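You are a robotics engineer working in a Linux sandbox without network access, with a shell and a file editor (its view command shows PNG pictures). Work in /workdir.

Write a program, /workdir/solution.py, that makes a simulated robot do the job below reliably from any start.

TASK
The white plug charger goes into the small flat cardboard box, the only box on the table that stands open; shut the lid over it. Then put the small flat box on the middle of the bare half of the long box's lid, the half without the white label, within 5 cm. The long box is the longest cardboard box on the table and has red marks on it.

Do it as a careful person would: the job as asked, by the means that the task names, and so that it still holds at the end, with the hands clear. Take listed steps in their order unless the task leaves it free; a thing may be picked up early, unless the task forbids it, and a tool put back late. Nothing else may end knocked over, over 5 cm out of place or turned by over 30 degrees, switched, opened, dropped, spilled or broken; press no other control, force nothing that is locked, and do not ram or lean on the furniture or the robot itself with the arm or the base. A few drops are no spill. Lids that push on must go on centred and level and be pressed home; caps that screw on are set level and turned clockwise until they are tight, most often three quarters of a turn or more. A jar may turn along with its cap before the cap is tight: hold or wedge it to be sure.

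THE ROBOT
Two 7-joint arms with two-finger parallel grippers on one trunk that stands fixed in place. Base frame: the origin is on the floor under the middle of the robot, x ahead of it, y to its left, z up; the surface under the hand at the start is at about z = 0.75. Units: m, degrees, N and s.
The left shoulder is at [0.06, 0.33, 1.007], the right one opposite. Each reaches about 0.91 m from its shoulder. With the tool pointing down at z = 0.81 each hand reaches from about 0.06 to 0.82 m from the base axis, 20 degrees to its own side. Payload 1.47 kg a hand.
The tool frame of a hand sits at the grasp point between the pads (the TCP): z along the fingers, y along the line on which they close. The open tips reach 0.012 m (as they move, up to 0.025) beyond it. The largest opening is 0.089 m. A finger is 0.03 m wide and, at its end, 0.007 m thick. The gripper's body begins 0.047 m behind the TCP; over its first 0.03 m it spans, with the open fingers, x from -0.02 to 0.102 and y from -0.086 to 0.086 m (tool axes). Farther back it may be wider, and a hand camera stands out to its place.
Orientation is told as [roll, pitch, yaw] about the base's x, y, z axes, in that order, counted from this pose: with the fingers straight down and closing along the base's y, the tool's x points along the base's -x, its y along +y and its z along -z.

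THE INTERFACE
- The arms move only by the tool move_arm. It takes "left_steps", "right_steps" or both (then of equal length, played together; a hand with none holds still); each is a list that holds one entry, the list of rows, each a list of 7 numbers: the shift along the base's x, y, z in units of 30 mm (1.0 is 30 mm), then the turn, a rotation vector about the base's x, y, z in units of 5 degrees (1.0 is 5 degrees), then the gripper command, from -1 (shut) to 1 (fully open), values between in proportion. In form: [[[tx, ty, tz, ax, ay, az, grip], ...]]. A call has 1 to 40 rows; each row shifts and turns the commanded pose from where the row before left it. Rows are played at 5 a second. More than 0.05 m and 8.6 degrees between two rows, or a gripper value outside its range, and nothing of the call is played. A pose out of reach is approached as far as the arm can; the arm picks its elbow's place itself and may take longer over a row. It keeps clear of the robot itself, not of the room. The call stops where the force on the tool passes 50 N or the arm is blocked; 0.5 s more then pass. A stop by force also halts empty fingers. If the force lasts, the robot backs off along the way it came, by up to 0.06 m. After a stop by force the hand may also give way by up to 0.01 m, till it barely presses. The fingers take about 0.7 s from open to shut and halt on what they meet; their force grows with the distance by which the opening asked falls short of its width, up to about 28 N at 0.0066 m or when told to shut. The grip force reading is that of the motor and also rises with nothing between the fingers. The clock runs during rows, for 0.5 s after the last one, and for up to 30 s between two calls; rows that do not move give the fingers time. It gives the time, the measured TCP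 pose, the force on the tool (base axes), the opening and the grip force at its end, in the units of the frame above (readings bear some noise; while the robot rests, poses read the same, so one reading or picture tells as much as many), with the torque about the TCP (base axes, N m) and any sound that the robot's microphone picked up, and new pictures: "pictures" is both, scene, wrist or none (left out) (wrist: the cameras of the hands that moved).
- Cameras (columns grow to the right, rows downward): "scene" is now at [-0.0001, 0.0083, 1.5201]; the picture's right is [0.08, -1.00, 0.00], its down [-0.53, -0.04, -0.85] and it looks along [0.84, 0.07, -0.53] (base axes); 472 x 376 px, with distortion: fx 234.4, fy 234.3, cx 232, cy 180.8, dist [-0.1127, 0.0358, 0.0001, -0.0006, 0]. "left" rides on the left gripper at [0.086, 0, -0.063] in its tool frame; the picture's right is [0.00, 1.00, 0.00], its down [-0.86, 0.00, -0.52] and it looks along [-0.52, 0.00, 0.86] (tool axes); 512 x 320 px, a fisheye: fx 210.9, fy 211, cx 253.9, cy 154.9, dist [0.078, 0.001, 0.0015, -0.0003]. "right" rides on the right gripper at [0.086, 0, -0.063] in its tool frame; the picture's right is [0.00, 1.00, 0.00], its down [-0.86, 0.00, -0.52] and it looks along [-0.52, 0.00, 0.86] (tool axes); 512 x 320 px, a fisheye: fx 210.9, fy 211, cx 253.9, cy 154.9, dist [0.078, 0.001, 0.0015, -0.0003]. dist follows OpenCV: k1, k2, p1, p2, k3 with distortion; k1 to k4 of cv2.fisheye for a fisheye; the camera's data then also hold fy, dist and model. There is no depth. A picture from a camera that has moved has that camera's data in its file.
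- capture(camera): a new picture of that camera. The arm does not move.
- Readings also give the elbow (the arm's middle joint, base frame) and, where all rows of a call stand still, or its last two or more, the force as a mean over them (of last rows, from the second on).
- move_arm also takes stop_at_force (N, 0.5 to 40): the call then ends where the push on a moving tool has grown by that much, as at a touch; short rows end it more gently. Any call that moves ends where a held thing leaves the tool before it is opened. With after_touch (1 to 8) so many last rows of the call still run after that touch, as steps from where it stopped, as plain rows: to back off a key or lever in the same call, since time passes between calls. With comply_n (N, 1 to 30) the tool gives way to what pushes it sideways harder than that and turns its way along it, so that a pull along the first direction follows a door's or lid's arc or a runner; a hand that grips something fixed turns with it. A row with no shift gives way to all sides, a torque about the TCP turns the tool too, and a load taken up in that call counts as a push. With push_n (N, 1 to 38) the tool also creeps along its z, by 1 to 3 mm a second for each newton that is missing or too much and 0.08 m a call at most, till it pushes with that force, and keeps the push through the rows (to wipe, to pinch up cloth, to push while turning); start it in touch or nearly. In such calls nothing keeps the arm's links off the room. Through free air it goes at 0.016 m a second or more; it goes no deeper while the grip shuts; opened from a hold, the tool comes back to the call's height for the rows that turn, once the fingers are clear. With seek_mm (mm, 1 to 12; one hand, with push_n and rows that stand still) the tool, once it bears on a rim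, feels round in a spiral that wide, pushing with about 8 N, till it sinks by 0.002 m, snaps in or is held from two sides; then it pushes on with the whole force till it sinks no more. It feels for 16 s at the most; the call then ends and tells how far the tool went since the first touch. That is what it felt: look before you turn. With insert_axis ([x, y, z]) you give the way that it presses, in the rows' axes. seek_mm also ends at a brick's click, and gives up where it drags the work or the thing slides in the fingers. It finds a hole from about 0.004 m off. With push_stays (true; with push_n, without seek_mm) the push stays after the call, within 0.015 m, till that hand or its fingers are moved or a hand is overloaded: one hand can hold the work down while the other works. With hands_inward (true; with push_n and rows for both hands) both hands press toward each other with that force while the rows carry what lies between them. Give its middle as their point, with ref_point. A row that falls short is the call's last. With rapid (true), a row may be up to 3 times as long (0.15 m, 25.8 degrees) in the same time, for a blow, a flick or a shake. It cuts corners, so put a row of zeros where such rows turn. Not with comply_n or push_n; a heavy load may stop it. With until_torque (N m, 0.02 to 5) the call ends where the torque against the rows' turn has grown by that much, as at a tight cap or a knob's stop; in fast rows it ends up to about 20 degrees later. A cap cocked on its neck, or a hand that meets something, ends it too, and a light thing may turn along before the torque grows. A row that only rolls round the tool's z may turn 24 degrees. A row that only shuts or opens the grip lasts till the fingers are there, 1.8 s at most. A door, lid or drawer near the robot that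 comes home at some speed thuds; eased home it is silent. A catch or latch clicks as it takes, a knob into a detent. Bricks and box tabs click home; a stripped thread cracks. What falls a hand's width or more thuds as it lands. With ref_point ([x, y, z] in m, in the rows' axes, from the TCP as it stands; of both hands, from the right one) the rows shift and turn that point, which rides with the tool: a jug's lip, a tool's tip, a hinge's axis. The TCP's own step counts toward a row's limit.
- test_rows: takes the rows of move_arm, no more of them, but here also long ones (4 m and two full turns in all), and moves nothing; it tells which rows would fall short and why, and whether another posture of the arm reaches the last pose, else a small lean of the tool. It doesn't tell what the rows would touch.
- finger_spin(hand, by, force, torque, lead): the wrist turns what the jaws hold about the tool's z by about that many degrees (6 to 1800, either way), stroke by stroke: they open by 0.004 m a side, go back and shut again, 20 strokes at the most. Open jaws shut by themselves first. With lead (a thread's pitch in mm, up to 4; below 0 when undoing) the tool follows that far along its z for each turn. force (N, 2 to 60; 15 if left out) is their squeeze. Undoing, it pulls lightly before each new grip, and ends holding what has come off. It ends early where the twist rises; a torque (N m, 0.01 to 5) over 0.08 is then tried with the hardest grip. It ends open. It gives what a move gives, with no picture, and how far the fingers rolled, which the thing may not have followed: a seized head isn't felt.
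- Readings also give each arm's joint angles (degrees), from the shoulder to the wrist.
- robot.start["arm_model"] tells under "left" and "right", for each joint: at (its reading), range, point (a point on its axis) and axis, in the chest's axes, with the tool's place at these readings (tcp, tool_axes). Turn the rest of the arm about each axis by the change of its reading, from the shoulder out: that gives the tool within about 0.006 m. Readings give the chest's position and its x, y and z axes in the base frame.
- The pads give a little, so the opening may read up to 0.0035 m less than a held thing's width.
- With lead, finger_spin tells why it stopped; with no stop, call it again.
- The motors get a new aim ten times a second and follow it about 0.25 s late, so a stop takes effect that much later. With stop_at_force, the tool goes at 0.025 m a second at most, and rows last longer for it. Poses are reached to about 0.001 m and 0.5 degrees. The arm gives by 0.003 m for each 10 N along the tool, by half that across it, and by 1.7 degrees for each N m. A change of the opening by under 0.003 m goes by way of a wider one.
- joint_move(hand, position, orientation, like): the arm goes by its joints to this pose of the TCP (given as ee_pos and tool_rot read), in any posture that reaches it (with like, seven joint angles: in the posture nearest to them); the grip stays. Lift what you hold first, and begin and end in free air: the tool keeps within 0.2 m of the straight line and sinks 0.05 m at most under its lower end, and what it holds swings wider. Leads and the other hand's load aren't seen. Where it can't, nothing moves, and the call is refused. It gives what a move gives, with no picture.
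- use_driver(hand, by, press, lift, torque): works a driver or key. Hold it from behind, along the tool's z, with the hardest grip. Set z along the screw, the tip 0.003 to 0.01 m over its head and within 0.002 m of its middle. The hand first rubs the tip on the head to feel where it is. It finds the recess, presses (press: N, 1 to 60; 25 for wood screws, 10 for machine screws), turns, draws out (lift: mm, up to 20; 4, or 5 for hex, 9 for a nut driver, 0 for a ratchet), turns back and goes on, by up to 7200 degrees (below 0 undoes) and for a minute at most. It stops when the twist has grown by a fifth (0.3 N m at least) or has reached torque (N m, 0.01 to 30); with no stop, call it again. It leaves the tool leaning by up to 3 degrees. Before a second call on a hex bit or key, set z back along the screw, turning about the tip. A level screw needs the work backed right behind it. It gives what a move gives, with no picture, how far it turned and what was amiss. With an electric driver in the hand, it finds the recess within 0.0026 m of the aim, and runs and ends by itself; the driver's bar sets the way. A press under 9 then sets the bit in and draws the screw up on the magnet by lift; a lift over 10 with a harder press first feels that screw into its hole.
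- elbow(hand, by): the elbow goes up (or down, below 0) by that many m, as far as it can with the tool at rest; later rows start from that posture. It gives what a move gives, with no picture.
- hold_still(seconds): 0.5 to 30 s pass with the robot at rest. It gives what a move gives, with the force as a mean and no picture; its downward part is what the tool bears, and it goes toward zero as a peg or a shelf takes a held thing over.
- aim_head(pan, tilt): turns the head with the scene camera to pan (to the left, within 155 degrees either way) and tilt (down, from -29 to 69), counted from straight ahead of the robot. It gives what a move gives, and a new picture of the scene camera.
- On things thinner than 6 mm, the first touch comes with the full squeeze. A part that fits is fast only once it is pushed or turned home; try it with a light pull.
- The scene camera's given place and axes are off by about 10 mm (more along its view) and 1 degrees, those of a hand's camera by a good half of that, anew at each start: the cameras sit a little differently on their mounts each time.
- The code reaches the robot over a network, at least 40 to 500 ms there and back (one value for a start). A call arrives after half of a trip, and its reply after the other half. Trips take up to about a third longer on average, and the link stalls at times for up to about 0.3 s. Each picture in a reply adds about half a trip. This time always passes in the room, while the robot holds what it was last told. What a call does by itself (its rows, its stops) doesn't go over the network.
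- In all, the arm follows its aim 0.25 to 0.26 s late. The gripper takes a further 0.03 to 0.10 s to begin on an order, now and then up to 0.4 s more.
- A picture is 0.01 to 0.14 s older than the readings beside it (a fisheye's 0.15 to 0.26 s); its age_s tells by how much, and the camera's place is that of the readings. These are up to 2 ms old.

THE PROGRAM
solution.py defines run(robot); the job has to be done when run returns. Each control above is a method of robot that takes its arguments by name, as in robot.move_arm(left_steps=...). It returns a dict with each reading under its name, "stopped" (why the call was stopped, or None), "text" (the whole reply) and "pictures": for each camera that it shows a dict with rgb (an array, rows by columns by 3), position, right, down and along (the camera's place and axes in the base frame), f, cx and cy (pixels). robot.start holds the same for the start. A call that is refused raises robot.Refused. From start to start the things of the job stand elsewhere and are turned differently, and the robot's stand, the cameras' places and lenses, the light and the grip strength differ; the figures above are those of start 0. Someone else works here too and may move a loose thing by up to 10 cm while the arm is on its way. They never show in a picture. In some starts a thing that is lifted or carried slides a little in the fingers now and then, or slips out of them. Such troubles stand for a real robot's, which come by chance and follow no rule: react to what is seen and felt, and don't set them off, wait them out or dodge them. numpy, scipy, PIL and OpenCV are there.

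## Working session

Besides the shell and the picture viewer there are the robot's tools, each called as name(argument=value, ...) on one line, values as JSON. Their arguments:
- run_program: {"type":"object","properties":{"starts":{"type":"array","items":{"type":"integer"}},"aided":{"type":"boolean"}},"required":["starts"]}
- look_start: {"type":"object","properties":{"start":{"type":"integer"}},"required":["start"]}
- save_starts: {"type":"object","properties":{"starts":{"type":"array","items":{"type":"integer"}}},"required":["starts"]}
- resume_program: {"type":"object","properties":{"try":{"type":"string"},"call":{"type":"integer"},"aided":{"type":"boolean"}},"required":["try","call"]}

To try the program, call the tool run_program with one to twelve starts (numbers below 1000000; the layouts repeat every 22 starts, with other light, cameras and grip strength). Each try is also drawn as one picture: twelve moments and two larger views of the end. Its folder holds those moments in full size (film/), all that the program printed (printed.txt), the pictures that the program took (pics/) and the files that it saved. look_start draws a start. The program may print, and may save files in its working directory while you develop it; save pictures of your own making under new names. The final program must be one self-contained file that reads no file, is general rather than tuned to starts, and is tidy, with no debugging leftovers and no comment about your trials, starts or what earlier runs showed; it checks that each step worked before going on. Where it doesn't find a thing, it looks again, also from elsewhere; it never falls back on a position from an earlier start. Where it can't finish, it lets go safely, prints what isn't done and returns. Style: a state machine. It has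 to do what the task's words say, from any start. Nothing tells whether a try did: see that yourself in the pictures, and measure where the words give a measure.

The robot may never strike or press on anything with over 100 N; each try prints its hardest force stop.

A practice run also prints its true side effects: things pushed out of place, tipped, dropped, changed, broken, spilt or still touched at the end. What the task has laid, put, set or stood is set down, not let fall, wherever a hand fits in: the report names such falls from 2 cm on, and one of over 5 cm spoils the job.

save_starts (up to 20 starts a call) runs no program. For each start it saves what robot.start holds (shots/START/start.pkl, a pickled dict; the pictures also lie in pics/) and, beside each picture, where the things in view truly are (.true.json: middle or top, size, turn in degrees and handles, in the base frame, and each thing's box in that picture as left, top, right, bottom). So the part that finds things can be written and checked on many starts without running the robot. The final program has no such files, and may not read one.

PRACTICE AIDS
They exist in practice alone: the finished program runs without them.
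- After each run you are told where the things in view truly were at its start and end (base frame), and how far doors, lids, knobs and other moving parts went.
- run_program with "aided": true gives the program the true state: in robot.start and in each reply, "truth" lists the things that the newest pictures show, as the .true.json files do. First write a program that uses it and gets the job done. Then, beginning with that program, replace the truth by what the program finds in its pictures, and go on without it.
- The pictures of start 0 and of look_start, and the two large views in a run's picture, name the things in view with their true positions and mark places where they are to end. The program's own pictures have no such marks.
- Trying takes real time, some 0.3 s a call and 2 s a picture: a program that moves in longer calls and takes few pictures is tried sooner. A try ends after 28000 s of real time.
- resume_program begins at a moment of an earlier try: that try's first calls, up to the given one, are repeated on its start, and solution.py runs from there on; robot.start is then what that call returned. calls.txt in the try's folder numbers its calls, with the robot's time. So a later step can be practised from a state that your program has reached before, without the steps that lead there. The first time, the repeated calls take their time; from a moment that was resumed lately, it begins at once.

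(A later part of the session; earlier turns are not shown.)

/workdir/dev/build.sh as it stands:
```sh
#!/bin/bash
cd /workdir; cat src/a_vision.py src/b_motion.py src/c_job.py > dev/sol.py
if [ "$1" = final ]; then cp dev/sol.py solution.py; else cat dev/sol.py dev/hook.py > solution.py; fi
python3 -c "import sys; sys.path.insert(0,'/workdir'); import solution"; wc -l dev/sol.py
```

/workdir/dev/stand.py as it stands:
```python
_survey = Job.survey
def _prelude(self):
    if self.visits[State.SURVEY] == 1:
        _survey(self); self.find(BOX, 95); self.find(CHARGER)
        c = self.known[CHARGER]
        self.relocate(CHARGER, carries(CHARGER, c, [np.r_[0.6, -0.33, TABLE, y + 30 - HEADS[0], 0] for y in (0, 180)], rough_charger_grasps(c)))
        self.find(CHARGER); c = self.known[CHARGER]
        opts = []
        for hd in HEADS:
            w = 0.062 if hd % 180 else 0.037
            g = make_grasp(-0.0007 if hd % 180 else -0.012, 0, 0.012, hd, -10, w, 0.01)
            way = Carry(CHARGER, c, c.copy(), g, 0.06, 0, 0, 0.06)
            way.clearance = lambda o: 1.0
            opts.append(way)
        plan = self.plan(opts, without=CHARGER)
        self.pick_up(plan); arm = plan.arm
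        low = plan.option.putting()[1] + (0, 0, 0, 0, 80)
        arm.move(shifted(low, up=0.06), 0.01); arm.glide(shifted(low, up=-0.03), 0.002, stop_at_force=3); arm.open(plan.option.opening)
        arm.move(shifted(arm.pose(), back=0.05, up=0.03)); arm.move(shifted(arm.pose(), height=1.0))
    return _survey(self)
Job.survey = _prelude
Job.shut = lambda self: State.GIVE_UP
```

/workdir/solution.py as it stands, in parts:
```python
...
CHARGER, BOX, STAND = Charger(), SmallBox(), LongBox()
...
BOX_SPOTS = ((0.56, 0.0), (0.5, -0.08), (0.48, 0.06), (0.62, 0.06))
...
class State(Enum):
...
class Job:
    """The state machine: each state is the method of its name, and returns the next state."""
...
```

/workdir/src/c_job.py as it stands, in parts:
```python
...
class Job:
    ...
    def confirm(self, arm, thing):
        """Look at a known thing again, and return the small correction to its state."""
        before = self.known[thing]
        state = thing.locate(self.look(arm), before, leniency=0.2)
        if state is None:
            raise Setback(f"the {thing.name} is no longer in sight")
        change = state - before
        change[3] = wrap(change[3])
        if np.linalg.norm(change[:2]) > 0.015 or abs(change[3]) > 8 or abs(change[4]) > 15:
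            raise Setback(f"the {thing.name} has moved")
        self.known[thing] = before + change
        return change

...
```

run_program(starts=[45], aided=true)

```text
start 45: the program ran to its end; ended at 217 s after 92 calls; force stops 0; side effects: none; picture: runs/020_start45/film.png
truly, at the start (base frame, m): plug charger middle [0.725, -0.1, 0.762], turned 180.0 degrees; small flat box top [0.544, 0.089, 0.753], turned 4.0 degrees; small flat box lid middle [0.541, 0.131, 0.828], turned to 95.0 degrees (shut 0.0, open 170.0); small flat box middle [0.544, 0.089, 0.767], turned 4.0 degrees; bare front half of the long box lid top [0.881, 0.163, 0.831], turned -95.0 degrees; free end of the full spare tape roll middle [0.424, 0.54, 0.984], turned to 0.0 degrees (shut -10.0, open 178.0); full spare tape roll middle [0.41, 0.6, 0.984], turned -90.0 degrees; twelve volt two amp adapter box lid middle [0.2, 0.614, 1.008], turned to -0.0 degrees (shut 0.0, open 170.0); twelve volt two amp adapter box middle [0.2, 0.61, 0.984], turned -87.0 degrees; packing tape roll middle [0.75, -0.434, 0.774], turned -90.0 degrees
truly, at the end (base frame, m): plug charger middle [0.544, 0.088, 0.765], turned -87.0 degrees; small flat box top [0.544, 0.089, 0.753], turned 4.0 degrees; small flat box lid middle [0.541, 0.131, 0.828], turned to 95.0 degrees (shut 0.0, open 170.0); small flat box middle [0.544, 0.089, 0.767], turned 4.0 degrees; bare front half of the long box lid top [0.881, 0.163, 0.831], turned -95.0 degrees; flat adapter box lid middle [0.937, 0.016, 0.798], turned to -0.0 degrees (shut 0.0, open 170.0); long box lid middle [0.946, 0.154, 0.829], turned to -0.0 degrees (shut 0.0, open 170.0); flat adapter box middle [0.937, 0.012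, 0.774], turned -92.0 degrees; gashed adapter box lid middle [0.936, -0.101, 0.798], turned to -0.0 degrees (shut 0.0, open 170.0)
truly, parts that move: small flat box lid turns from 0 (shut) to 170 (open) degrees: 95 at the start, 95 to 95 on the way, 95 at the end; free end of the full spare tape roll turns from -10 (shut) to 178 (open) degrees: 0 at the start, 0 to 0 on the way, 0 at the end; twelve volt two amp adapter box lid turns from 0 (shut) to 170 (open) degrees: -0 at the start, -0 to -0 on the way, -0 at the end; gashed adapter box lid turns from 0 (shut) to 170 (open) degrees: -0 at the start, -0 to -0 on the way, -0 at the end; flat adapter box lid turns from 0 (shut) to 170 (open) degrees: -0 at the start, -0 to -0 on the way, -0 at the end; free end of the packing tape roll turns from -10 (shut) to 178 (open) degrees: 0 at the start, 0 to 0 on the way, 0 at the end; long box lid turns from 0 (shut) to 170 (open) degrees: -0 at the start, -0 to -0 on the way, -0 at the end; small carton left end flap turns from 0 (shut) to 170 (open) degrees: 0 at the start, 0 to 0 on the way, 0 at the end
SURVEY: the charger has moved
PACK: what the right hand held has slipped out
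Not done: the lid is not shut; the small box is not on the long box.
```

```bash
cd /workdir && cut -c1-170 runs/020_start45/trace.txt | tail -n +17; dev/build.sh; (echo "HEADS=(0,)"; cat dev/stand.py) >> solution.py
```

```text
   see 42 small box [ 0.542  0.092  4.602 93.915] err -2.5 3.3 0.6 sh 0.93
FIND_BOX -> FIND_CHARGER call 42 t 94 cpu 7.0
   see 44 charger [  0.654  -0.349 120.811   0.   ] err -1.2 3.7 0.8 sh 1.00
FIND_CHARGER -> PACK call 44 t 103 cpu 4.3
   plan 288 1.0s ('right', ((180, 35, 0.056999999999999995), 0.02, [0.54, 0.09, 0.75, 274.6, 0.0]), [-24.0, 16.0, 43.0, 109.0, -53.0, 62.0, 103.0])
   see 47 charger [  0.658  -0.351 120.746   0.   ] err 2.6 2.3 0.7 sh 1.00
   see 50 charger [  0.656  -0.351 121.128   0.   ] err 0.9 2.0 1.1 sh 1.00
   see 52 charger [  0.656  -0.352 121.172   0.   ] err 0.7 1.4 1.2 sh 0.95
   grasp 55 0.0359 27.8
   call 57 move_arm stopped in row 14 (right hand): the held thing left the tool; the commanded pose is now the measured one 
PACK: what the right hand held has slipped out
SURVEY -> FIND_BOX call 62 t 138 cpu 0.2
   see 65 small box [  0.542   0.091 364.616  94.036] err -2.4 2.0 0.6 sh 0.92
FIND_BOX -> FIND_CHARGER call 65 t 146 cpu 5.4
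   see 67 charger [  0.614  -0.232 177.144   0.   ] err -0.2 1.7 0.1 sh 0.97
FIND_CHARGER -> PACK call 67 t 155 cpu 4.2
   plan 288 1.2s ('left', ((180, 35, 0.056999999999999995), 0.02, [0.54, 0.09, 0.75, 274.62, 0.0]), [60.0, 42.0, -8.0, 68.0, -29.0, 51.0, 67.0])
   see 70 charger [  0.611  -0.234 176.569   0.   ] err -3.0 -0.0 -0.4 sh 0.98
   see 73 charger [  0.612  -0.234 176.105   0.   ] err -1.7 -0.0 -0.9 sh 1.00
   see 75 charger [  0.613  -0.234 176.927   0.   ] err -1.0 -0.1 -0.1 sh 1.00
   grasp 78 0.0361 28.1
   see 83 small box [  0.545   0.087 364.263  96.451] err 0.7 -1.7 0.3 sh 0.76
   see 85 small box [  0.544   0.087 363.757  95.29 ] err -0.0 -1.7 -0.2 sh 0.68
   call 88 move_arm stopped in row 13 (left hand): FORCE 
   touch 88 0.0006392974338723656 [0.8 0.9 1.2]
PACK -> FIND_BOX call 91 t 216 cpu 11.7
   see 92 small box [  0.544   0.086 364.063  95.291] err 0.2 -3.4 0.1 sh 0.92
FIND_BOX -> SHUT call 92 t 217 cpu 0.2
SHUT -> GIVE_UP call 92 t 217 cpu 0.0
Not done: the lid is not shut; the small box is not on the long box.
1224 dev/sol.py
```

run_program(starts=[49], aided=true)

```text
start 49: the program ran to its end; ended at 163 s after 72 calls; force stops 0; side effects: none; picture: runs/021_start49/film.png
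truly, at the start (base frame, m): plug charger middle [0.708, -0.26, 0.762], turned 124.0 degrees; small flat box top [0.541, -0.142, 0.753], turned 178.0 degrees; small flat box lid middle [0.539, -0.185, 0.828], turned to 95.0 degrees (shut 0.0, open 170.0); small flat box middle [0.541, -0.142, 0.767], turned 178.0 degrees; bare front half of the long box lid top [0.881, 0.163, 0.831], turned -95.0 degrees
truly, at the end (base frame, m): plug charger middle [0.54, -0.144, 0.765], turned 87.0 degrees; small flat box top [0.541, -0.142, 0.753], turned 178.0 degrees; small flat box lid middle [0.539, -0.185, 0.828], turned to 95.0 degrees (shut 0.0, open 170.0); small flat box middle [0.541, -0.142, 0.767], turned 178.0 degrees; bare front half of the long box lid top [0.881, 0.163, 0.831], turned -95.0 degrees; free end of the full spare tape roll middle [0.424, 0.539, 0.984], turned to 0.0 degrees (shut -10.0, open 178.0); free end of the packing tape roll middle [0.731, -0.309, 0.774], turned to 0.0 degrees (shut -10.0, open 178.0); full spare tape roll middle [0.41, 0.6, 0.984], turned -90.0 degrees; packing tape roll middle [0.75, -0.368, 0.774], turned -90.0 degrees; twelve volt two amp adapter box middle [0.2, 0.61, 0.984], turned -87.0 degrees; gashed adapter box lid middle [0.936, -0.101, 0.798], turned to -0.0 degrees (shut 0.0, open 170.0); gashed adapter box middle [0.935, -0.105, 0.774], turned -92.0 degrees; flat adapter box lid middle [0.937, 0.016, 0.798], turned to -0.0 degrees (shut 0.0, open 170.0)
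truly, parts that move: small flat box lid turns from 0 (shut) to 170 (open) degrees: 95 at the start, 95 to 95 on the way, 95 at the end; free end of the full spare tape roll turns from -10 (shut) to 178 (open) degrees: 0 at the start, 0 to 0 on the way, 0 at the end; free end of the packing tape roll turns from -10 (shut) to 178 (open) degrees: 0 at the start, 0 to 0 on the way, 0 at the end; gashed adapter box lid turns from 0 (shut) to 170 (open) degrees: -0 at the start, -0 to -0 on the way, -0 at the end; flat adapter box lid turns from 0 (shut) to 170 (open) degrees: -0 at the start, -0 to -0 on the way, -0 at the end; long box lid turns from 0 (shut) to 170 (open) degrees: -0 at the start, -0 to -0 on the way, -0 at the end
SURVEY: the charger is no longer in sight
Not done: the lid is not shut; the small box is not on the long box.
```

```bash
cd /workdir && cut -c1-170 runs/021_start49/trace.txt | tail -n +14
```

```text
   see 37 charger None  sh 0.00
SURVEY: the charger is no longer in sight
SURVEY -> FIND_BOX call 42 t 92 cpu 0.2
   see 44 small box [  0.543  -0.142 178.3    94.313] err 1.5 -0.3 0.3 sh 0.92
FIND_BOX -> FIND_CHARGER call 44 t 98 cpu 3.4
   see 46 charger [  0.629  -0.272 211.36    0.   ] err 1.6 0.2 1.4 sh 1.00
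FIND_CHARGER -> PACK call 46 t 103 cpu 2.3
   plan 288 2.7s ('right', ((180, 35, 0.056999999999999995), 0.07, [0.54, -0.14, 0.75, 88.3, 0.0]), [-65.0, -11.0, 62.0, 133.0, 57.0, 33.0, -76.0])
   see 50 charger [  0.626  -0.273 211.123   0.   ] err -0.6 -1.0 1.1 sh 1.00
   see 53 charger [  0.626  -0.273 210.894   0.   ] err -0.9 -0.8 0.9 sh 1.00
   see 55 charger [  0.626  -0.273 210.502   0.   ] err -0.8 -0.9 0.5 sh 0.99
   grasp 58 0.0361 27.2
   see 63 small box [  0.541  -0.142 178.344  93.478] err -0.2 -0.4 0.3 sh 0.81
   see 65 small box [  0.54   -0.142 177.733  94.169] err -0.7 0.0 -0.3 sh 0.69
   call 68 move_arm stopped in row 13 (right hand): FORCE 
   touch 68 0.00013927645710642977 [0.4 0.3 0.6]
PACK -> FIND_BOX call 71 t 162 cpu 10.3
   see 72 small box [  0.54   -0.143 178.087  93.954] err -1.3 -0.7 0.1 sh 0.95
FIND_BOX -> SHUT call 72 t 163 cpu 0.3
SHUT -> GIVE_UP call 72 t 163 cpu 0.0
Not done: the lid is not shut; the small box is not on the long box.
```

```bash
cd /workdir && sed -i 's/    if self.visits\[State.SURVEY\] == 1:/    if not hasattr(self, "stood"):/; s/^        arm.move(shifted(arm.pose(), back=0.05, up=0.03)); /        self.stood = 1; arm.move(shifted(arm.pose(), back=0.05, up=0.03)); /; s/^        self.relocate(CHARGER, carries/        if self.visits[State.SURVEY] == 1: self.relocate(CHARGER, carries/' dev/stand.py && dev/build.sh; (echo "HEADS=(0,)"; cat dev/stand.py) >> solution.py
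```

```text
1224 dev/sol.py
```

run_program(starts=[49], aided=true)

```text
start 49: the program ran to its end; ended at 905 s after 403 calls; force stops 0; side effects: none; picture: runs/022_start49/film.png
truly, at the start (base frame, m): plug charger middle [0.708, -0.26, 0.762], turned 124.0 degrees; small flat box top [0.541, -0.142, 0.753], turned 178.0 degrees; small flat box lid middle [0.539, -0.185, 0.828], turned to 95.0 degrees (shut 0.0, open 170.0); small flat box middle [0.541, -0.142, 0.767], turned 178.0 degrees; bare front half of the long box lid top [0.881, 0.163, 0.831], turned -95.0 degrees
truly, at the end (base frame, m): plug charger middle [0.543, -0.284, 0.762], turned -146.0 degrees; small flat box top [0.541, -0.142, 0.753], turned 178.0 degrees; small flat box lid middle [0.539, -0.185, 0.828], turned to 95.0 degrees (shut 0.0, open 170.0); small flat box middle [0.541, -0.142, 0.767], turned 178.0 degrees; bare front half of the long box lid top [0.881, 0.163, 0.831], turned -95.0 degrees; free end of the packing tape roll middle [0.731, -0.309, 0.774], turned to 0.0 degrees (shut -10.0, open 178.0); packing tape roll middle [0.75, -0.368, 0.774], turned -90.0 degrees; full spare tape roll middle [0.41, 0.6, 0.984], turned -90.0 degrees
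truly, parts that move: small flat box lid turns from 0 (shut) to 170 (open) degrees: 95 at the start, 95 to 95 on the way, 95 at the end; free end of the full spare tape roll turns from -10 (shut) to 178 (open) degrees: 0 at the start, 0 to 0 on the way, 0 at the end; free end of the packing tape roll turns from -10 (shut) to 178 (open) degrees: 0 at the start, 0 to 0 on the way, 0 at the end; gashed adapter box lid turns from 0 (shut) to 170 (open) degrees: -0 at the start, -0 to -0 on the way, -0 at the end; flat adapter box lid turns from 0 (shut) to 170 (open) degrees: -0 at the start, -0 to -0 on the way, -0 at the end
SURVEY: the charger has moved
SURVEY: the right arm fell short of its aim
SURVEY: the right arm fell short of its aim
SURVEY: the right arm fell short of its aim
SURVEY: the right arm fell short of its aim
SURVEY: the right arm fell short of its aim
SURVEY: the right arm fell short of its aim
SURVEY: the right arm fell short of its aim
SURVEY: the right arm fell short of its aim
SURVEY: the right arm fell short of its aim
SURVEY: the right arm fell short of its aim
SURVEY: the right arm fell short of its aim
Not done: the charger is not in the small box; the lid is not shut; the small box is not on the long box.
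```

```bash
cd /workdir && cut -c1-170 runs/022_start49/trace.txt | tail -n +14; dev/build.sh; (echo "HEADS=(90,270)"; cat dev/stand.py) >> solution.py
```

```text
   see 37 charger [ 0.563 -0.276 31.57   0.   ] err 15.6 10.6 -179.4 sh 0.73
SURVEY: the charger has moved
   see 44 small box [  0.543  -0.143 178.297  94.348] err 1.7 -0.7 0.3 sh 0.91
   see 46 charger [  0.548  -0.288 211.857   0.   ] err 1.2 -0.7 0.9 sh 1.00
   see 47 charger [  0.548  -0.288 211.788   0.   ] err 1.2 -0.7 0.8 sh 1.00
   plan 1 0.1s ('right', ((0, -10, 0.056999999999999995), 0.06, [0.55, -0.29, 0.75, 211.79, 0.0]), [10.0, 12.0, -3.0, 106.0, 6.0, 53.0, 152.0])
   see 51 charger [  0.546  -0.287 210.956   0.   ] err -0.8 0.2 -0.0 sh 0.99
   see 54 charger [  0.547  -0.286 211.167   0.   ] err -0.3 0.7 0.2 sh 0.94
   see 56 charger [  0.547  -0.286 211.272   0.   ] err -0.4 1.0 0.3 sh 0.86
   grasp 59 0.0361 28.0
SURVEY: the right arm fell short of its aim
   call 70 move_arm stopped in row 13 (right hand): FORCE 
   touch 70 -0.00040634370850112234 [-0.4  0.   1.3]
   see 77 small box [  0.543  -0.143 178.314  94.402] err 1.7 -0.6 0.3 sh 0.93
   see 79 charger [  0.548  -0.287 211.866   0.   ] err 1.8 -0.8 0.9 sh 1.00
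   see 80 charger [  0.548  -0.287 212.015   0.   ] err 1.9 -0.9 1.0 sh 1.00
   plan 1 0.1s ('right', ((0, -10, 0.056999999999999995), 0.06, [0.55, -0.29, 0.75, 212.02, 0.0]), [10.0, 12.0, -3.0, 106.0, 6.0, 53.0, 152.0])
   see 84 charger [  0.546  -0.286 211.938   0.   ] err -0.3 -0.3 0.9 sh 0.99
   see 87 charger [  0.546  -0.286 211.724   0.   ] err 0.0 -0.0 0.7 sh 0.93
   see 89 charger [  0.546  -0.286 211.538   0.   ] err -0.1 0.2 0.5 sh 0.85
   grasp 92 0.0365 27.5
SURVEY: the right arm fell short of its aim
   call 103 move_arm stopped in row 12 (right hand): FORCE 
   touch 103 0.0006930934101054831 [ 0.2 -0.1 -0.3]
   see 110 small box [  0.543  -0.143 178.32   94.46 ] err 1.9 -0.5 0.3 sh 0.93
   see 112 charger [  0.548  -0.286 211.683   0.   ] err 2.1 -0.3 0.7 sh 1.00
   see 113 charger [  0.548  -0.286 211.574   0.   ] err 2.1 -0.3 0.6 sh 1.00
   plan 1 0.1s ('right', ((0, -10, 0.056999999999999995), 0.06, [0.55, -0.29, 0.75, 211.57, 0.0]), [10.0, 12.0, -3.0, 106.0, 6.0, 53.0, 153.0])
   see 117 charger [  0.546  -0.286 211.32    0.   ] err -0.0 0.2 0.3 sh 1.00
   see 120 charger [  0.546  -0.285 211.361   0.   ] err 0.4 0.6 0.4 sh 0.96
   see 122 charger [  0.546  -0.285 211.243   0.   ] err 0.4 0.8 0.2 sh 0.83
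   grasp 125 0.0362 28.1
SURVEY: the right arm fell short of its aim
   call 136 move_arm stopped in row 12 (right hand): FORCE 
   touch 136 0.0005936537695141464 [-0.6 -0.6  1.1]
   see 143 small box [  0.542  -0.143 178.321  94.408] err 1.4 -0.7 0.3 sh 0.92
   see 145 charger [  0.548  -0.286 212.897   0.   ] err 1.2 -1.2 0.9 sh 1.00
   see 146 charger [  0.548  -0.286 212.815   0.   ] err 1.3 -1.3 0.8 sh 1.00
   plan 1 0.1s ('right', ((0, -10, 0.056999999999999995), 0.06, [0.55, -0.29, 0.75, 212.81, 0.0]), [10.0, 12.0, -3.0, 106.0, 6.0, 53.0, 151.0])
   see 150 charger [  0.547  -0.285 212.353   0.   ] err -0.2 -0.3 0.4 sh 1.00
   see 153 charger [  0.547  -0.285 212.272   0.   ] err 0.0 -0.0 0.3 sh 0.95
   see 155 charger [  0.547  -0.285 211.989   0.   ] err -0.2 -0.1 -0.0 sh 0.83
   grasp 158 0.0361 28.0
SURVEY: the right arm fell short of its aim
   call 169 move_arm stopped in row 12 (right hand): FORCE 
   touch 169 0.0009936415314056868 [-0.6 -0.6  0.2]
   see 176 small box [  0.543  -0.143 178.31   94.295] err 1.6 -1.0 0.3 sh 0.93
   see 178 charger [  0.549  -0.286 212.399   0.   ] err 1.6 -1.4 0.4 sh 1.00
   see 179 charger [  0.549  -0.286 212.409   0.   ] err 1.6 -1.4 0.4 sh 1.00
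   plan 1 0.1s ('right', ((0, -10, 0.056999999999999995), 0.06, [0.55, -0.29, 0.75, 212.41, 0.0]), [10.0, 12.0, -3.0, 106.0, 6.0, 53.0, 152.0])
   see 183 charger [  0.547  -0.285 212.102   0.   ] err -0.3 0.1 0.1 sh 1.00
   see 186 charger [  0.547  -0.285 212.258   0.   ] err 0.0 0.3 0.3 sh 0.93
   see 188 charger [  0.547  -0.284 212.254   0.   ] err -0.1 0.7 0.3 sh 0.88
   grasp 191 0.0359 28.0
SURVEY: the right arm fell short of its aim
   call 202 move_arm stopped in row 13 (right hand): FORCE 
   touch 202 -0.0006064916230876793 [-0.1 -0.1  0.3]
   see 209 small box [  0.543  -0.143 178.307  94.336] err 1.5 -1.0 0.3 sh 0.93
   see 211 charger [  0.548  -0.286 213.449   0.   ] err 1.9 -1.1 1.4 sh 1.00
   see 212 charger [  0.548  -0.286 213.468   0.   ] err 1.9 -1.2 1.5 sh 1.00
   plan 1 0.2s ('right', ((0, -10, 0.056999999999999995), 0.06, [0.55, -0.29, 0.75, 213.47, 0.0]), [10.0, 12.0, -3.0, 106.0, 6.0, 53.0, 151.0])
   see 216 charger [  0.546  -0.285 212.959   0.   ] err 0.2 -0.1 1.0 sh 1.00
   see 219 charger [  0.546  -0.285 213.04    0.   ] err 0.3 0.2 1.0 sh 0.93
   see 221 charger [  0.546  -0.284 212.836   0.   ] err 0.5 0.6 0.8 sh 0.86
   grasp 224 0.036 27.7
SURVEY: the right arm fell short of its aim
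   call 235 move_arm stopped in row 14 (right hand): FORCE 
   touch 235 -0.0005063558250645306 [-0.1  0.8  0.4]
   see 242 small box [  0.542  -0.143 178.325  94.433] err 1.4 -0.7 0.3 sh 0.93
   see 244 charger [  0.548  -0.285 213.844   0.   ] err 1.8 -0.7 0.8 sh 1.00
   see 245 charger [  0.548  -0.285 213.923   0.   ] err 1.8 -0.6 0.9 sh 1.00
   plan 1 0.1s ('right', ((0, -10, 0.056999999999999995), 0.06, [0.55, -0.28, 0.75, 213.92, 0.0]), [10.0, 12.0, -3.0, 106.0, 6.0, 53.0, 150.0])
   see 249 charger [  0.546  -0.284 213.279   0.   ] err 0.2 0.1 0.3 sh 1.00
   see 252 charger [  0.547  -0.284 213.65    0.   ] err 0.7 0.5 0.6 sh 0.91
   see 254 charger [  0.547  -0.283 213.715   0.   ] err 0.6 0.7 0.7 sh 0.75
   grasp 257 0.0361 28.0
SURVEY: the right arm fell short of its aim
   call 268 move_arm stopped in row 14 (right hand): FORCE 
   touch 268 -0.0005069014430262309 [ 0.3  0.5 -0.1]
   see 275 small box [  0.543  -0.143 178.319  94.432] err 1.7 -1.0 0.3 sh 0.91
   see 277 charger [  0.547  -0.285 214.692   0.   ] err 1.3 -1.0 0.7 sh 1.00
   see 278 charger [  0.547  -0.285 214.459   0.   ] err 1.4 -0.9 0.5 sh 1.00
   plan 1 0.1s ('right', ((0, -10, 0.056999999999999995), 0.06, [0.55, -0.28, 0.75, 214.46, 0.0]), [10.0, 12.0, -3.0, 106.0, 6.0, 53.0, 150.0])
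   see 282 charger [  0.546  -0.284 213.986   0.   ] err -0.3 0.0 -0.0 sh 1.00
   see 285 charger [  0.546  -0.283 214.305   0.   ] err 0.1 0.5 0.3 sh 0.96
   see 287 charger [  0.546  -0.283 214.003   0.   ] err 0.1 0.7 0.0 sh 0.85
   grasp 290 0.0357 27.4
SURVEY: the right arm fell short of its aim
   call 301 move_arm stopped in row 14 (right hand): FORCE 
   touch 301 -0.0009065972062655137 [-0.1  0.   1.9]
   see 308 small box [  0.542  -0.143 178.32   94.468] err 1.4 -0.8 0.3 sh 0.94
   see 310 charger [  0.547  -0.285 214.687   0.   ] err 1.6 -0.8 0.7 sh 1.00
   see 311 charger [  0.547  -0.285 214.784   0.   ] err 1.6 -0.8 0.8 sh 1.00
   plan 1 0.1s ('right', ((0, -10, 0.056999999999999995), 0.06, [0.55, -0.28, 0.75, 214.78, 0.0]), [10.0, 11.0, -3.0, 107.0, 6.0, 53.0, 150.0])
   see 315 charger [  0.545  -0.284 214.208   0.   ] err -0.1 0.4 0.2 sh 1.00
   see 318 charger [  0.545  -0.283 214.7     0.   ] err 0.1 0.8 0.7 sh 0.93
   see 320 charger [  0.545  -0.283 214.202   0.   ] err 0.1 0.9 0.2 sh 0.83
   grasp 323 0.0359 27.4
SURVEY: the right arm fell short of its aim
   call 334 move_arm stopped in row 12 (right hand): FORCE 
   touch 334 0.0013935671187718102 [-0.5  0.3  0.8]
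   see 341 small box [  0.542  -0.143 178.339  94.269] err 1.2 -0.6 0.3 sh 0.92
   see 343 charger [  0.546  -0.285 215.174   0.   ] err 1.3 -1.1 1.2 sh 1.00
   see 344 charger [  0.546  -0.285 215.146   0.   ] err 1.4 -1.0 1.1 sh 1.00
   plan 1 0.1s ('right', ((0, -10, 0.056999999999999995), 0.06, [0.55, -0.29, 0.75, 215.15, 0.0]), [10.0, 11.0, -3.0, 107.0, 6.0, 53.0, 149.0])
   see 348 charger [  0.545  -0.284 214.668   0.   ] err -0.3 -0.1 0.7 sh 1.00
   see 351 charger [  0.545  -0.284 214.594   0.   ] err 0.1 0.4 0.6 sh 0.95
   see 353 charger [  0.545  -0.284 214.385   0.   ] err -0.1 0.5 0.4 sh 0.84
   grasp 356 0.0358 27.3
SURVEY: the right arm fell short of its aim
   call 367 move_arm stopped in row 12 (right hand): FORCE 
   touch 367 0.0002935280791851458 [ 0.6  0.1 -0.2]
   see 374 small box [  0.543  -0.143 178.289  94.4  ] err 1.6 -1.0 0.3 sh 0.94
   see 376 charger [  0.546  -0.285 214.999   0.   ] err 1.6 -0.9 1.0 sh 1.00
   see 377 charger [  0.546  -0.285 214.864   0.   ] err 1.6 -0.9 0.9 sh 1.00
   plan 1 0.1s ('right', ((0, -10, 0.056999999999999995), 0.06, [0.55, -0.28, 0.75, 214.86, 0.0]), [10.0, 11.0, -3.0, 107.0, 6.0, 53.0, 150.0])
   see 381 charger [  0.544  -0.284 214.633   0.   ] err 0.2 0.4 0.6 sh 1.00
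   see 384 charger [  0.544  -0.283 214.772   0.   ] err 0.4 0.5 0.8 sh 0.94
   see 386 charger [  0.544  -0.283 214.569   0.   ] err 0.5 0.8 0.6 sh 0.84
   grasp 389 0.0359 28.3
SURVEY: the right arm fell short of its aim
   call 400 move_arm stopped in row 12 (right hand): FORCE 
   touch 400 0.000193614332267944 [-0.5  0.   1. ]
Not done: the charger is not in the small box; the lid is not shut; the small box is not on the long box.
1224 dev/sol.py
```

run_program(starts=[45], aided=true)

```text
start 45: the program ran to its end; ended at 244 s after 103 calls; force stops 0; side effects: none; picture: runs/023_start45/film.png
truly, at the start (base frame, m): plug charger middle [0.725, -0.1, 0.762], turned 180.0 degrees; small flat box top [0.544, 0.089, 0.753], turned 4.0 degrees; small flat box lid middle [0.541, 0.131, 0.828], turned to 95.0 degrees (shut 0.0, open 170.0); small flat box middle [0.544, 0.089, 0.767], turned 4.0 degrees; bare front half of the long box lid top [0.881, 0.163, 0.831], turned -95.0 degrees; free end of the full spare tape roll middle [0.424, 0.54, 0.984], turned to 0.0 degrees (shut -10.0, open 178.0); full spare tape roll middle [0.41, 0.6, 0.984], turned -90.0 degrees; twelve volt two amp adapter box lid middle [0.2, 0.614, 1.008], turned to -0.0 degrees (shut 0.0, open 170.0); twelve volt two amp adapter box middle [0.2, 0.61, 0.984], turned -87.0 degrees; packing tape roll middle [0.75, -0.434, 0.774], turned -90.0 degrees
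truly, at the end (base frame, m): plug charger middle [0.545, 0.089, 0.765], turned 94.0 degrees; small flat box top [0.544, 0.089, 0.753], turned 4.0 degrees; small flat box lid middle [0.541, 0.131, 0.828], turned to 95.0 degrees (shut 0.0, open 170.0); small flat box middle [0.544, 0.089, 0.767], turned 4.0 degrees; bare front half of the long box lid top [0.881, 0.163, 0.831], turned -95.0 degrees; free end of the full spare tape roll middle [0.424, 0.54, 0.984], turned to 0.0 degrees (shut -10.0, open 178.0); full spare tape roll middle [0.41, 0.6, 0.984], turned -90.0 degrees; twelve volt two amp adapter box lid middle [0.2, 0.614, 1.008], turned to -0.0 degrees (shut 0.0, open 170.0); twelve volt two amp adapter box middle [0.2, 0.61, 0.984], turned -87.0 degrees; flat adapter box lid middle [0.937, 0.016, 0.798], turned to -0.0 degrees (shut 0.0, open 170.0); long box lid middle [0.946, 0.154, 0.829], turned to -0.0 degrees (shut 0.0, open 170.0); flat adapter box middle [0.937, 0.012, 0.774], turned -92.0 degrees; gashed adapter box lid middle [0.936, -0.101, 0.798], turned to -0.0 degrees (shut 0.0, open 170.0)
truly, parts that move: small flat box lid turns from 0 (shut) to 170 (open) degrees: 95 at the start, 95 to 95 on the way, 95 at the end; free end of the full spare tape roll turns from -10 (shut) to 178 (open) degrees: 0 at the start, 0 to 0 on the way, 0 at the end; twelve volt two amp adapter box lid turns from 0 (shut) to 170 (open) degrees: -0 at the start, -0 to -0 on the way, -0 at the end; gashed adapter box lid turns from 0 (shut) to 170 (open) degrees: -0 at the start, -0 to -0 on the way, -0 at the end; flat adapter box lid turns from 0 (shut) to 170 (open) degrees: -0 at the start, -0 to -0 on the way, -0 at the end; free end of the packing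 tape roll turns from -10 (shut) to 178 (open) degrees: 0 at the start, 0 to 0 on the way, 0 at the end; long box lid turns from 0 (shut) to 170 (open) degrees: -0 at the start, -0 to -0 on the way, -0 at the end
SURVEY: what the right hand held has slipped out
Not done: the lid is not shut; the small box is not on the long box.
```

```bash
cd /workdir && cut -c1-170 runs/023_start45/trace.txt | tail -n +14
```

```text
   see 36 charger [  0.605  -0.325 128.218   0.   ] err -2.1 1.4 0.2 sh 0.76
   see 38 charger [  0.606  -0.324 127.256   0.   ] err -1.2 1.7 -0.7 sh 0.61
   grasp 41 0.062 27.4
   call 47 move_arm stopped in row 32 (right hand): FORCE 
SURVEY -> FIND_BOX call 52 t 123 cpu 13.3
   see 55 small box [ 0.542  0.092  4.597 93.959] err -1.9 2.6 0.6 sh 0.91
FIND_BOX -> FIND_CHARGER call 55 t 130 cpu 4.6
   see 57 charger [  0.613  -0.316 133.068   1.   ] err -0.5 2.0 1.1 sh 1.00
FIND_CHARGER -> TURN_CHARGER call 57 t 139 cpu 3.3
   plan 1344 0.5s ('right', ((90, 0, np.float64(0.078)), 0.02, [0.48, -0.4, 0.75, 135.0, 0.0]), [9.0, 28.0, -4.0, 81.0, 2.0, 72.0, 141.0])
   see 59 charger [  0.617  -0.321 133.598   1.   ] err 3.2 -2.8 1.6 sh 0.99
   see 62 charger [  0.616  -0.319 133.066   1.   ] err 2.2 -1.5 1.1 sh 0.79
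   see 64 charger [  0.616  -0.319 132.672   1.   ] err 1.7 -1.2 0.7 sh 0.70
   grasp 67 0.062 27.8
   call 73 move_arm stopped in row 13 (right hand): FORCE 
   touch 73 -0.0009793103448275664 [ 0.7 -0.9  0.4]
TURN_CHARGER -> FIND_CHARGER call 76 t 181 cpu 5.4
   see 79 charger [  0.473  -0.405 136.595   0.   ] err -2.2 -1.3 1.6 sh 1.00
FIND_CHARGER -> PACK call 79 t 190 cpu 0.5
   plan 288 1.0s ('right', ((0, 35, 0.056999999999999995), 0.02, [0.54, 0.09, 0.75, 94.6, 0.0]), [-43.0, 36.0, 31.0, 73.0, -0.0, 105.0, -149.0])
   see 81 charger [  0.473  -0.406 136.556   0.   ] err -1.8 -1.9 1.6 sh 1.00
   see 84 charger [  0.474  -0.405 136.585   0.   ] err -0.7 -1.1 1.6 sh 1.00
   see 86 charger [  0.475  -0.404 136.441   0.   ] err -0.2 -0.3 1.4 sh 0.97
   grasp 89 0.0361 27.9
   see 94 small box [ 0.542  0.089  4.562 95.707] err -1.5 -0.2 0.6 sh 0.76
   see 96 small box [ 0.544  0.088  4.415 94.888] err -0.3 -1.0 0.4 sh 0.56
   call 99 move_arm stopped in row 14 (right hand): FORCE 
   touch 99 0.001239325767879551 [-1.1  0.1 -0.3]
PACK -> FIND_BOX call 102 t 243 cpu 9.8
   see 103 small box [ 0.542  0.089  4.477 94.209] err -1.9 -0.0 0.5 sh 0.93
FIND_BOX -> SHUT call 103 t 244 cpu 0.2
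SHUT -> GIVE_UP call 103 t 244 cpu 0.0
Not done: the lid is not shut; the small box is not on the long box.
```

```bash
cd /workdir && sed -i 's/leniency=0.2)/leniency=0.25)/' src/c_job.py && sed -i 's/for y in (0, 180)\]/for y in (-30,)]/; s/np.r_\[0.6, -0.33/np.r_[0.66, -0.25/' dev/stand.py && dev/build.sh; (echo "HEADS=(0,); ATTEMPTS=4"; cat dev/stand.py) >> solution.py
```

```text
1224 dev/sol.py
```

run_program(starts=[67], aided=true)

```text
start 67: the program ran to its end; ended at 313 s after 142 calls; force stops 0; side effects: none; picture: runs/024_start67/film.png
truly, at the start (base frame, m): plug charger middle [0.725, -0.1, 0.762], turned 180.0 degrees; small flat box top [0.544, 0.089, 0.753], turned 4.0 degrees; small flat box lid middle [0.541, 0.131, 0.828], turned to 95.0 degrees (shut 0.0, open 170.0); small flat box middle [0.544, 0.089, 0.767], turned 4.0 degrees; bare front half of the long box lid top [0.881, 0.163, 0.831], turned -95.0 degrees; free end of the full spare tape roll middle [0.424, 0.539, 0.984], turned to 0.0 degrees (shut -10.0, open 178.0); packing tape roll middle [0.75, -0.434, 0.774], turned -90.0 degrees; free end of the packing tape roll middle [0.731, -0.375, 0.774], turned to 0.0 degrees (shut -10.0, open 178.0)
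truly, at the end (base frame, m): plug charger middle [0.552, 0.004, 0.762], turned -86.0 degrees; small flat box top [0.544, 0.093, 0.753], turned 4.0 degrees; small flat box lid middle [0.541, 0.135, 0.828], turned to 94.8 degrees (shut 0.0, open 170.0); small flat box middle [0.544, 0.093, 0.767], turned 4.0 degrees; bare front half of the long box lid top [0.881, 0.163, 0.831], turned -95.0 degrees; flat adapter box lid middle [0.937, 0.016, 0.798], turned to -0.0 degrees (shut 0.0, open 170.0); gashed adapter box lid middle [0.936, -0.101, 0.798], turned to -0.0 degrees (shut 0.0, open 170.0); flat adapter box middle [0.937, 0.012, 0.774], turned -92.0 degrees; free end of the packing tape roll middle [0.731, -0.375, 0.774], turned to 0.0 degrees (shut -10.0, open 178.0); gashed adapter box middle [0.935, -0.105, 0.774], turned -92.0 degrees; long box lid middle [0.946, 0.154, 0.829], turned to -0.0 degrees (shut 0.0, open 170.0); long box middle [0.946, 0.157, 0.789], turned -95.0 degrees
truly, parts that move: small flat box lid turns from 0 (shut) to 170 (open) degrees: 95 at the start, 94.8 to 95 on the way, 94.8 at the end; free end of the full spare tape roll turns from -10 (shut) to 178 (open) degrees: 0 at the start, 0 to 0 on the way, 0 at the end; free end of the packing tape roll turns from -10 (shut) to 178 (open) degrees: 0 at the start, 0 to 0 on the way, 0 at the end; twelve volt two amp adapter box lid turns from 0 (shut) to 170 (open) degrees: -0 at the start, -0 to -0 on the way, -0 at the end; gashed adapter box lid turns from 0 (shut) to 170 (open) degrees: -0 at the start, -0 to -0 on the way, -0 at the end; flat adapter box lid turns from 0 (shut) to 170 (open) degrees: -0 at the start, -0 to -0 on the way, -0 at the end; long box lid turns from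 0 (shut) to 170 (open) degrees: -0 at the start, -0 to -0 on the way, -0 at the end
PACK: what the right hand held has slipped out
PACK: what the left hand held has slipped out
PACK: what the right hand held has slipped out
PACK: what the left hand held has slipped out
Not done: the charger is not in the small box; the lid is not shut; the small box is not on the long box.
```

```bash
cd /workdir && cut -c1-170 runs/024_start67/trace.txt | tail -n +14; dev/build.sh; cat >> solution.py <<'E'
open_box_grasps = lambda: []
Job.find_charger = lambda self: State.MOVE_BOX if np.linalg.norm(BOX_SPOTS - self.known[BOX][:2], axis=1).min() > 0.03 else State.GIVE_UP
ATTEMPTS = 3
E
```

```text
   see 35 charger [ 0.66  -0.25  -0.089  0.   ] err -0.6 0.4 0.9 sh 0.85
   grasp 38 0.0361 26.4
   call 44 move_arm stopped in row 33 (right hand): the arm was blocked (hand on something outside); the commanded pose is now the measured one ['the right wrist leant on
SURVEY -> FIND_BOX call 49 t 114 cpu 11.0
   see 52 small box [ 0.544  0.089  4.437 95.184] err 0.2 -0.4 0.4 sh 0.94
FIND_BOX -> FIND_CHARGER call 52 t 122 cpu 1.7
   see 54 charger [  0.628  -0.248 170.825   0.   ] err -0.5 -0.8 -0.2 sh 1.00
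FIND_CHARGER -> PACK call 54 t 127 cpu 2.9
   plan 288 1.2s ('right', ((180, 35, 0.056999999999999995), 0.02, [0.54, 0.09, 0.75, 274.44, 0.0]), [70.0, -12.0, -58.0, 136.0, -55.0, 26.0, 64.0])
   see 56 charger [  0.627  -0.248 171.629   0.   ] err -0.7 -0.9 0.6 sh 1.00
   see 59 charger [  0.627  -0.248 171.287   0.   ] err -0.7 -0.9 0.3 sh 0.99
   see 61 charger [  0.628  -0.248 171.098   0.   ] err -0.5 -0.5 0.1 sh 0.99
   grasp 64 0.0362 27.0
   see 69 small box [ 0.543  0.089  4.863 94.834] err -0.6 0.4 0.9 sh 0.91
   call 70 move_arm stopped in row 5 (right hand): the held thing left the tool; the commanded pose is now the measured one 
PACK: what the right hand held has slipped out
SURVEY -> FIND_BOX call 76 t 170 cpu 0.1
   see 79 small box [ 0.544  0.092  4.482 95.073] err 0.4 -1.0 0.5 sh 0.95
FIND_BOX -> FIND_CHARGER call 79 t 177 cpu 1.6
   see 81 charger [ 0.517 -0.089  7.234  0.   ] err -0.9 -0.3 0.2 sh 1.00
FIND_CHARGER -> PACK call 81 t 183 cpu 1.4
   plan 288 1.0s ('left', ((0, 35, 0.056999999999999995), 0.02, [0.54, 0.09, 0.75, 94.48, 0.0]), [47.0, 11.0, 12.0, 112.0, -46.0, 51.0, 94.0])
   see 84 charger [ 0.516 -0.09   7.098  0.   ] err -2.0 -0.7 0.1 sh 0.98
   see 87 charger [ 0.516 -0.09   6.12   0.   ] err -1.9 -0.8 -0.9 sh 0.98
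   see 89 charger [ 0.516 -0.09   6.661  0.   ] err -1.5 -0.5 -0.3 sh 0.95
   grasp 92 0.0361 27.0
   call 94 move_arm stopped in row 12 (left hand): the held thing left the tool; the commanded pose is now the measured one 
PACK: what the left hand held has slipped out
SURVEY -> FIND_BOX call 99 t 220 cpu 0.1
   see 101 small box [ 0.544  0.092  4.46  94.971] err 0.4 -0.8 0.5 sh 0.94
FIND_BOX -> FIND_CHARGER call 101 t 225 cpu 1.8
   see 103 charger [ 0.53  -0.042 45.607  0.   ] err 0.5 -0.2 -0.4 sh 0.99
FIND_CHARGER -> PACK call 103 t 230 cpu 1.2
   plan 288 1.2s ('right', ((0, 35, 0.056999999999999995), 0.02, [0.54, 0.09, 0.75, 94.46, 0.0]), [34.0, -15.0, -5.0, 147.0, 31.0, 16.0, -44.0])
   see 105 charger [ 0.53  -0.042 45.542  0.   ] err 0.5 -0.4 -0.5 sh 0.99
   see 108 charger [ 0.53  -0.042 45.882  0.   ] err -0.2 -0.0 -0.1 sh 0.99
   see 110 charger [ 0.529 -0.042 46.416  0.   ] err -0.6 0.0 0.4 sh 0.92
   grasp 113 0.036 27.2
PACK: what the right hand held has slipped out
SURVEY -> FIND_BOX call 120 t 259 cpu 0.1
   see 123 small box [  0.544   0.092 364.467  95.03 ] err 0.4 -0.9 0.5 sh 0.95
FIND_BOX -> FIND_CHARGER call 123 t 266 cpu 1.7
   see 124 charger [ 0.539 -0.011 66.305  0.   ] err 1.6 -1.3 1.3 sh 0.99
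FIND_CHARGER -> PACK call 124 t 268 cpu 3.1
   plan 288 2.2s ('left', ((180, 35, 0.056999999999999995), 0.02, [0.54, 0.09, 0.75, 274.47, 0.0]), [44.0, 28.0, -35.0, 90.0, 50.0, 81.0, -118.0])
   see 128 charger [ 0.538 -0.008 64.673  0.   ] err 1.4 1.6 -0.3 sh 0.98
   see 131 charger [ 0.539 -0.009 65.148  0.   ] err 1.5 1.0 0.1 sh 1.00
   see 133 charger [ 0.539 -0.009 64.78   0.   ] err 1.9 0.8 -0.2 sh 0.96
   grasp 136 0.0362 26.9
   call 140 move_arm stopped in row 5 (left hand): the held thing left the tool; the commanded pose is now the measured one 
PACK: what the left hand held has slipped out
Not done: the charger is not in the small box; the lid is not shut; the small box is not on the long box.
1224 dev/sol.py
```

run_program(starts=[66], aided=true)

```text
start 66: the program ran to its end; ended at 34 s after 13 calls; force stops 0; side effects: none; picture: runs/025_start66/film.png
truly, at the start (base frame, m): plug charger middle [0.839, -0.347, 0.762], turned 135.0 degrees; small flat box lid middle [0.687, -0.092, 0.828], turned to 95.0 degrees (shut 0.0, open 170.0); small flat box middle [0.729, -0.095, 0.767], turned 85.0 degrees; bare front half of the long box lid top [0.881, 0.163, 0.831], turned -95.0 degrees
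truly, at the end (base frame, m): plug charger middle [0.839, -0.347, 0.762], turned 135.0 degrees; small flat box top [0.729, -0.095, 0.753], turned 85.0 degrees; small flat box lid middle [0.687, -0.092, 0.828], turned to 95.0 degrees (shut 0.0, open 170.0); small flat box middle [0.729, -0.095, 0.767], turned 85.0 degrees; bare front half of the long box lid top [0.881, 0.163, 0.831], turned -95.0 degrees; gashed adapter box lid middle [0.936, -0.101, 0.798], turned to -0.0 degrees (shut 0.0, open 170.0); free end of the full spare tape roll middle [0.424, 0.539, 0.984], turned to 0.0 degrees (shut -10.0, open 178.0); gashed adapter box middle [0.935, -0.105, 0.774], turned -92.0 degrees; twelve volt four amp power adapter middle [0.939, -0.107, 0.768], turned 1.0 degrees; flat adapter box lid middle [0.937, 0.016, 0.798], turned to -0.0 degrees (shut 0.0, open 170.0); flat adapter box middle [0.937, 0.012, 0.774], turned -92.0 degrees; full spare tape roll middle [0.41, 0.6, 0.984], turned -90.0 degrees; long box lid middle [0.946, 0.154, 0.829], turned to -0.0 degrees (shut 0.0, open 170.0); long box middle [0.946, 0.157, 0.789], turned -95.0 degrees
truly, parts that move: small flat box lid turns from 0 (shut) to 170 (open) degrees: 95 at the start, 95 to 95 on the way, 95 at the end; free end of the full spare tape roll turns from -10 (shut) to 178 (open) degrees: 0 at the start, 0 to 0 on the way, 0 at the end; gashed adapter box lid turns from 0 (shut) to 170 (open) degrees: -0 at the start, -0 to -0 on the way, -0 at the end; flat adapter box lid turns from 0 (shut) to 170 (open) degrees: -0 at the start, -0 to -0 on the way, -0 at the end; long box lid turns from 0 (shut) to 170 (open) degrees: -0 at the start, -0 to -0 on the way, -0 at the end; twelve volt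 two amp adapter box lid turns from 0 (shut) to 170 (open) degrees: -0 at the start, -0 to -0 on the way, -0 at the end
MOVE_BOX: no hand can reach the small box
MOVE_BOX: no hand can reach the small box
MOVE_BOX: no hand can reach the small box
Not done: the charger is not in the small box; the lid is not shut; the small box is not on the long box.
```

```bash
cd /workdir && cut -c1-170 runs/025_start66/trace.txt
```

```text
SURVEY -> FIND_BOX call 3 t 9 cpu 0.1
   see 5 small box [ 0.728 -0.095 84.588 94.803] err -0.7 -0.4 -0.4 sh 0.94
FIND_BOX -> FIND_CHARGER call 5 t 14 cpu 2.1
FIND_CHARGER -> MOVE_BOX call 5 t 14 cpu 0.0
   plan 40 0.5s None
MOVE_BOX: no hand can reach the small box
SURVEY -> FIND_BOX call 7 t 19 cpu 0.1
   see 9 small box [ 0.728 -0.095 84.556 94.691] err -1.0 -0.3 -0.4 sh 0.93
FIND_BOX -> FIND_CHARGER call 9 t 24 cpu 1.8
FIND_CHARGER -> MOVE_BOX call 9 t 24 cpu 0.0
   plan 40 0.5s None
MOVE_BOX: no hand can reach the small box
SURVEY -> FIND_BOX call 11 t 29 cpu 0.1
   see 13 small box [ 0.728 -0.095 84.546 94.798] err -0.7 -0.2 -0.5 sh 0.95
FIND_BOX -> FIND_CHARGER call 13 t 34 cpu 1.7
FIND_CHARGER -> MOVE_BOX call 13 t 34 cpu 0.0
   plan 40 0.5s None
MOVE_BOX: no hand can reach the small box
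Not done: the charger is not in the small box; the lid is not shut; the small box is not on the long box.
```

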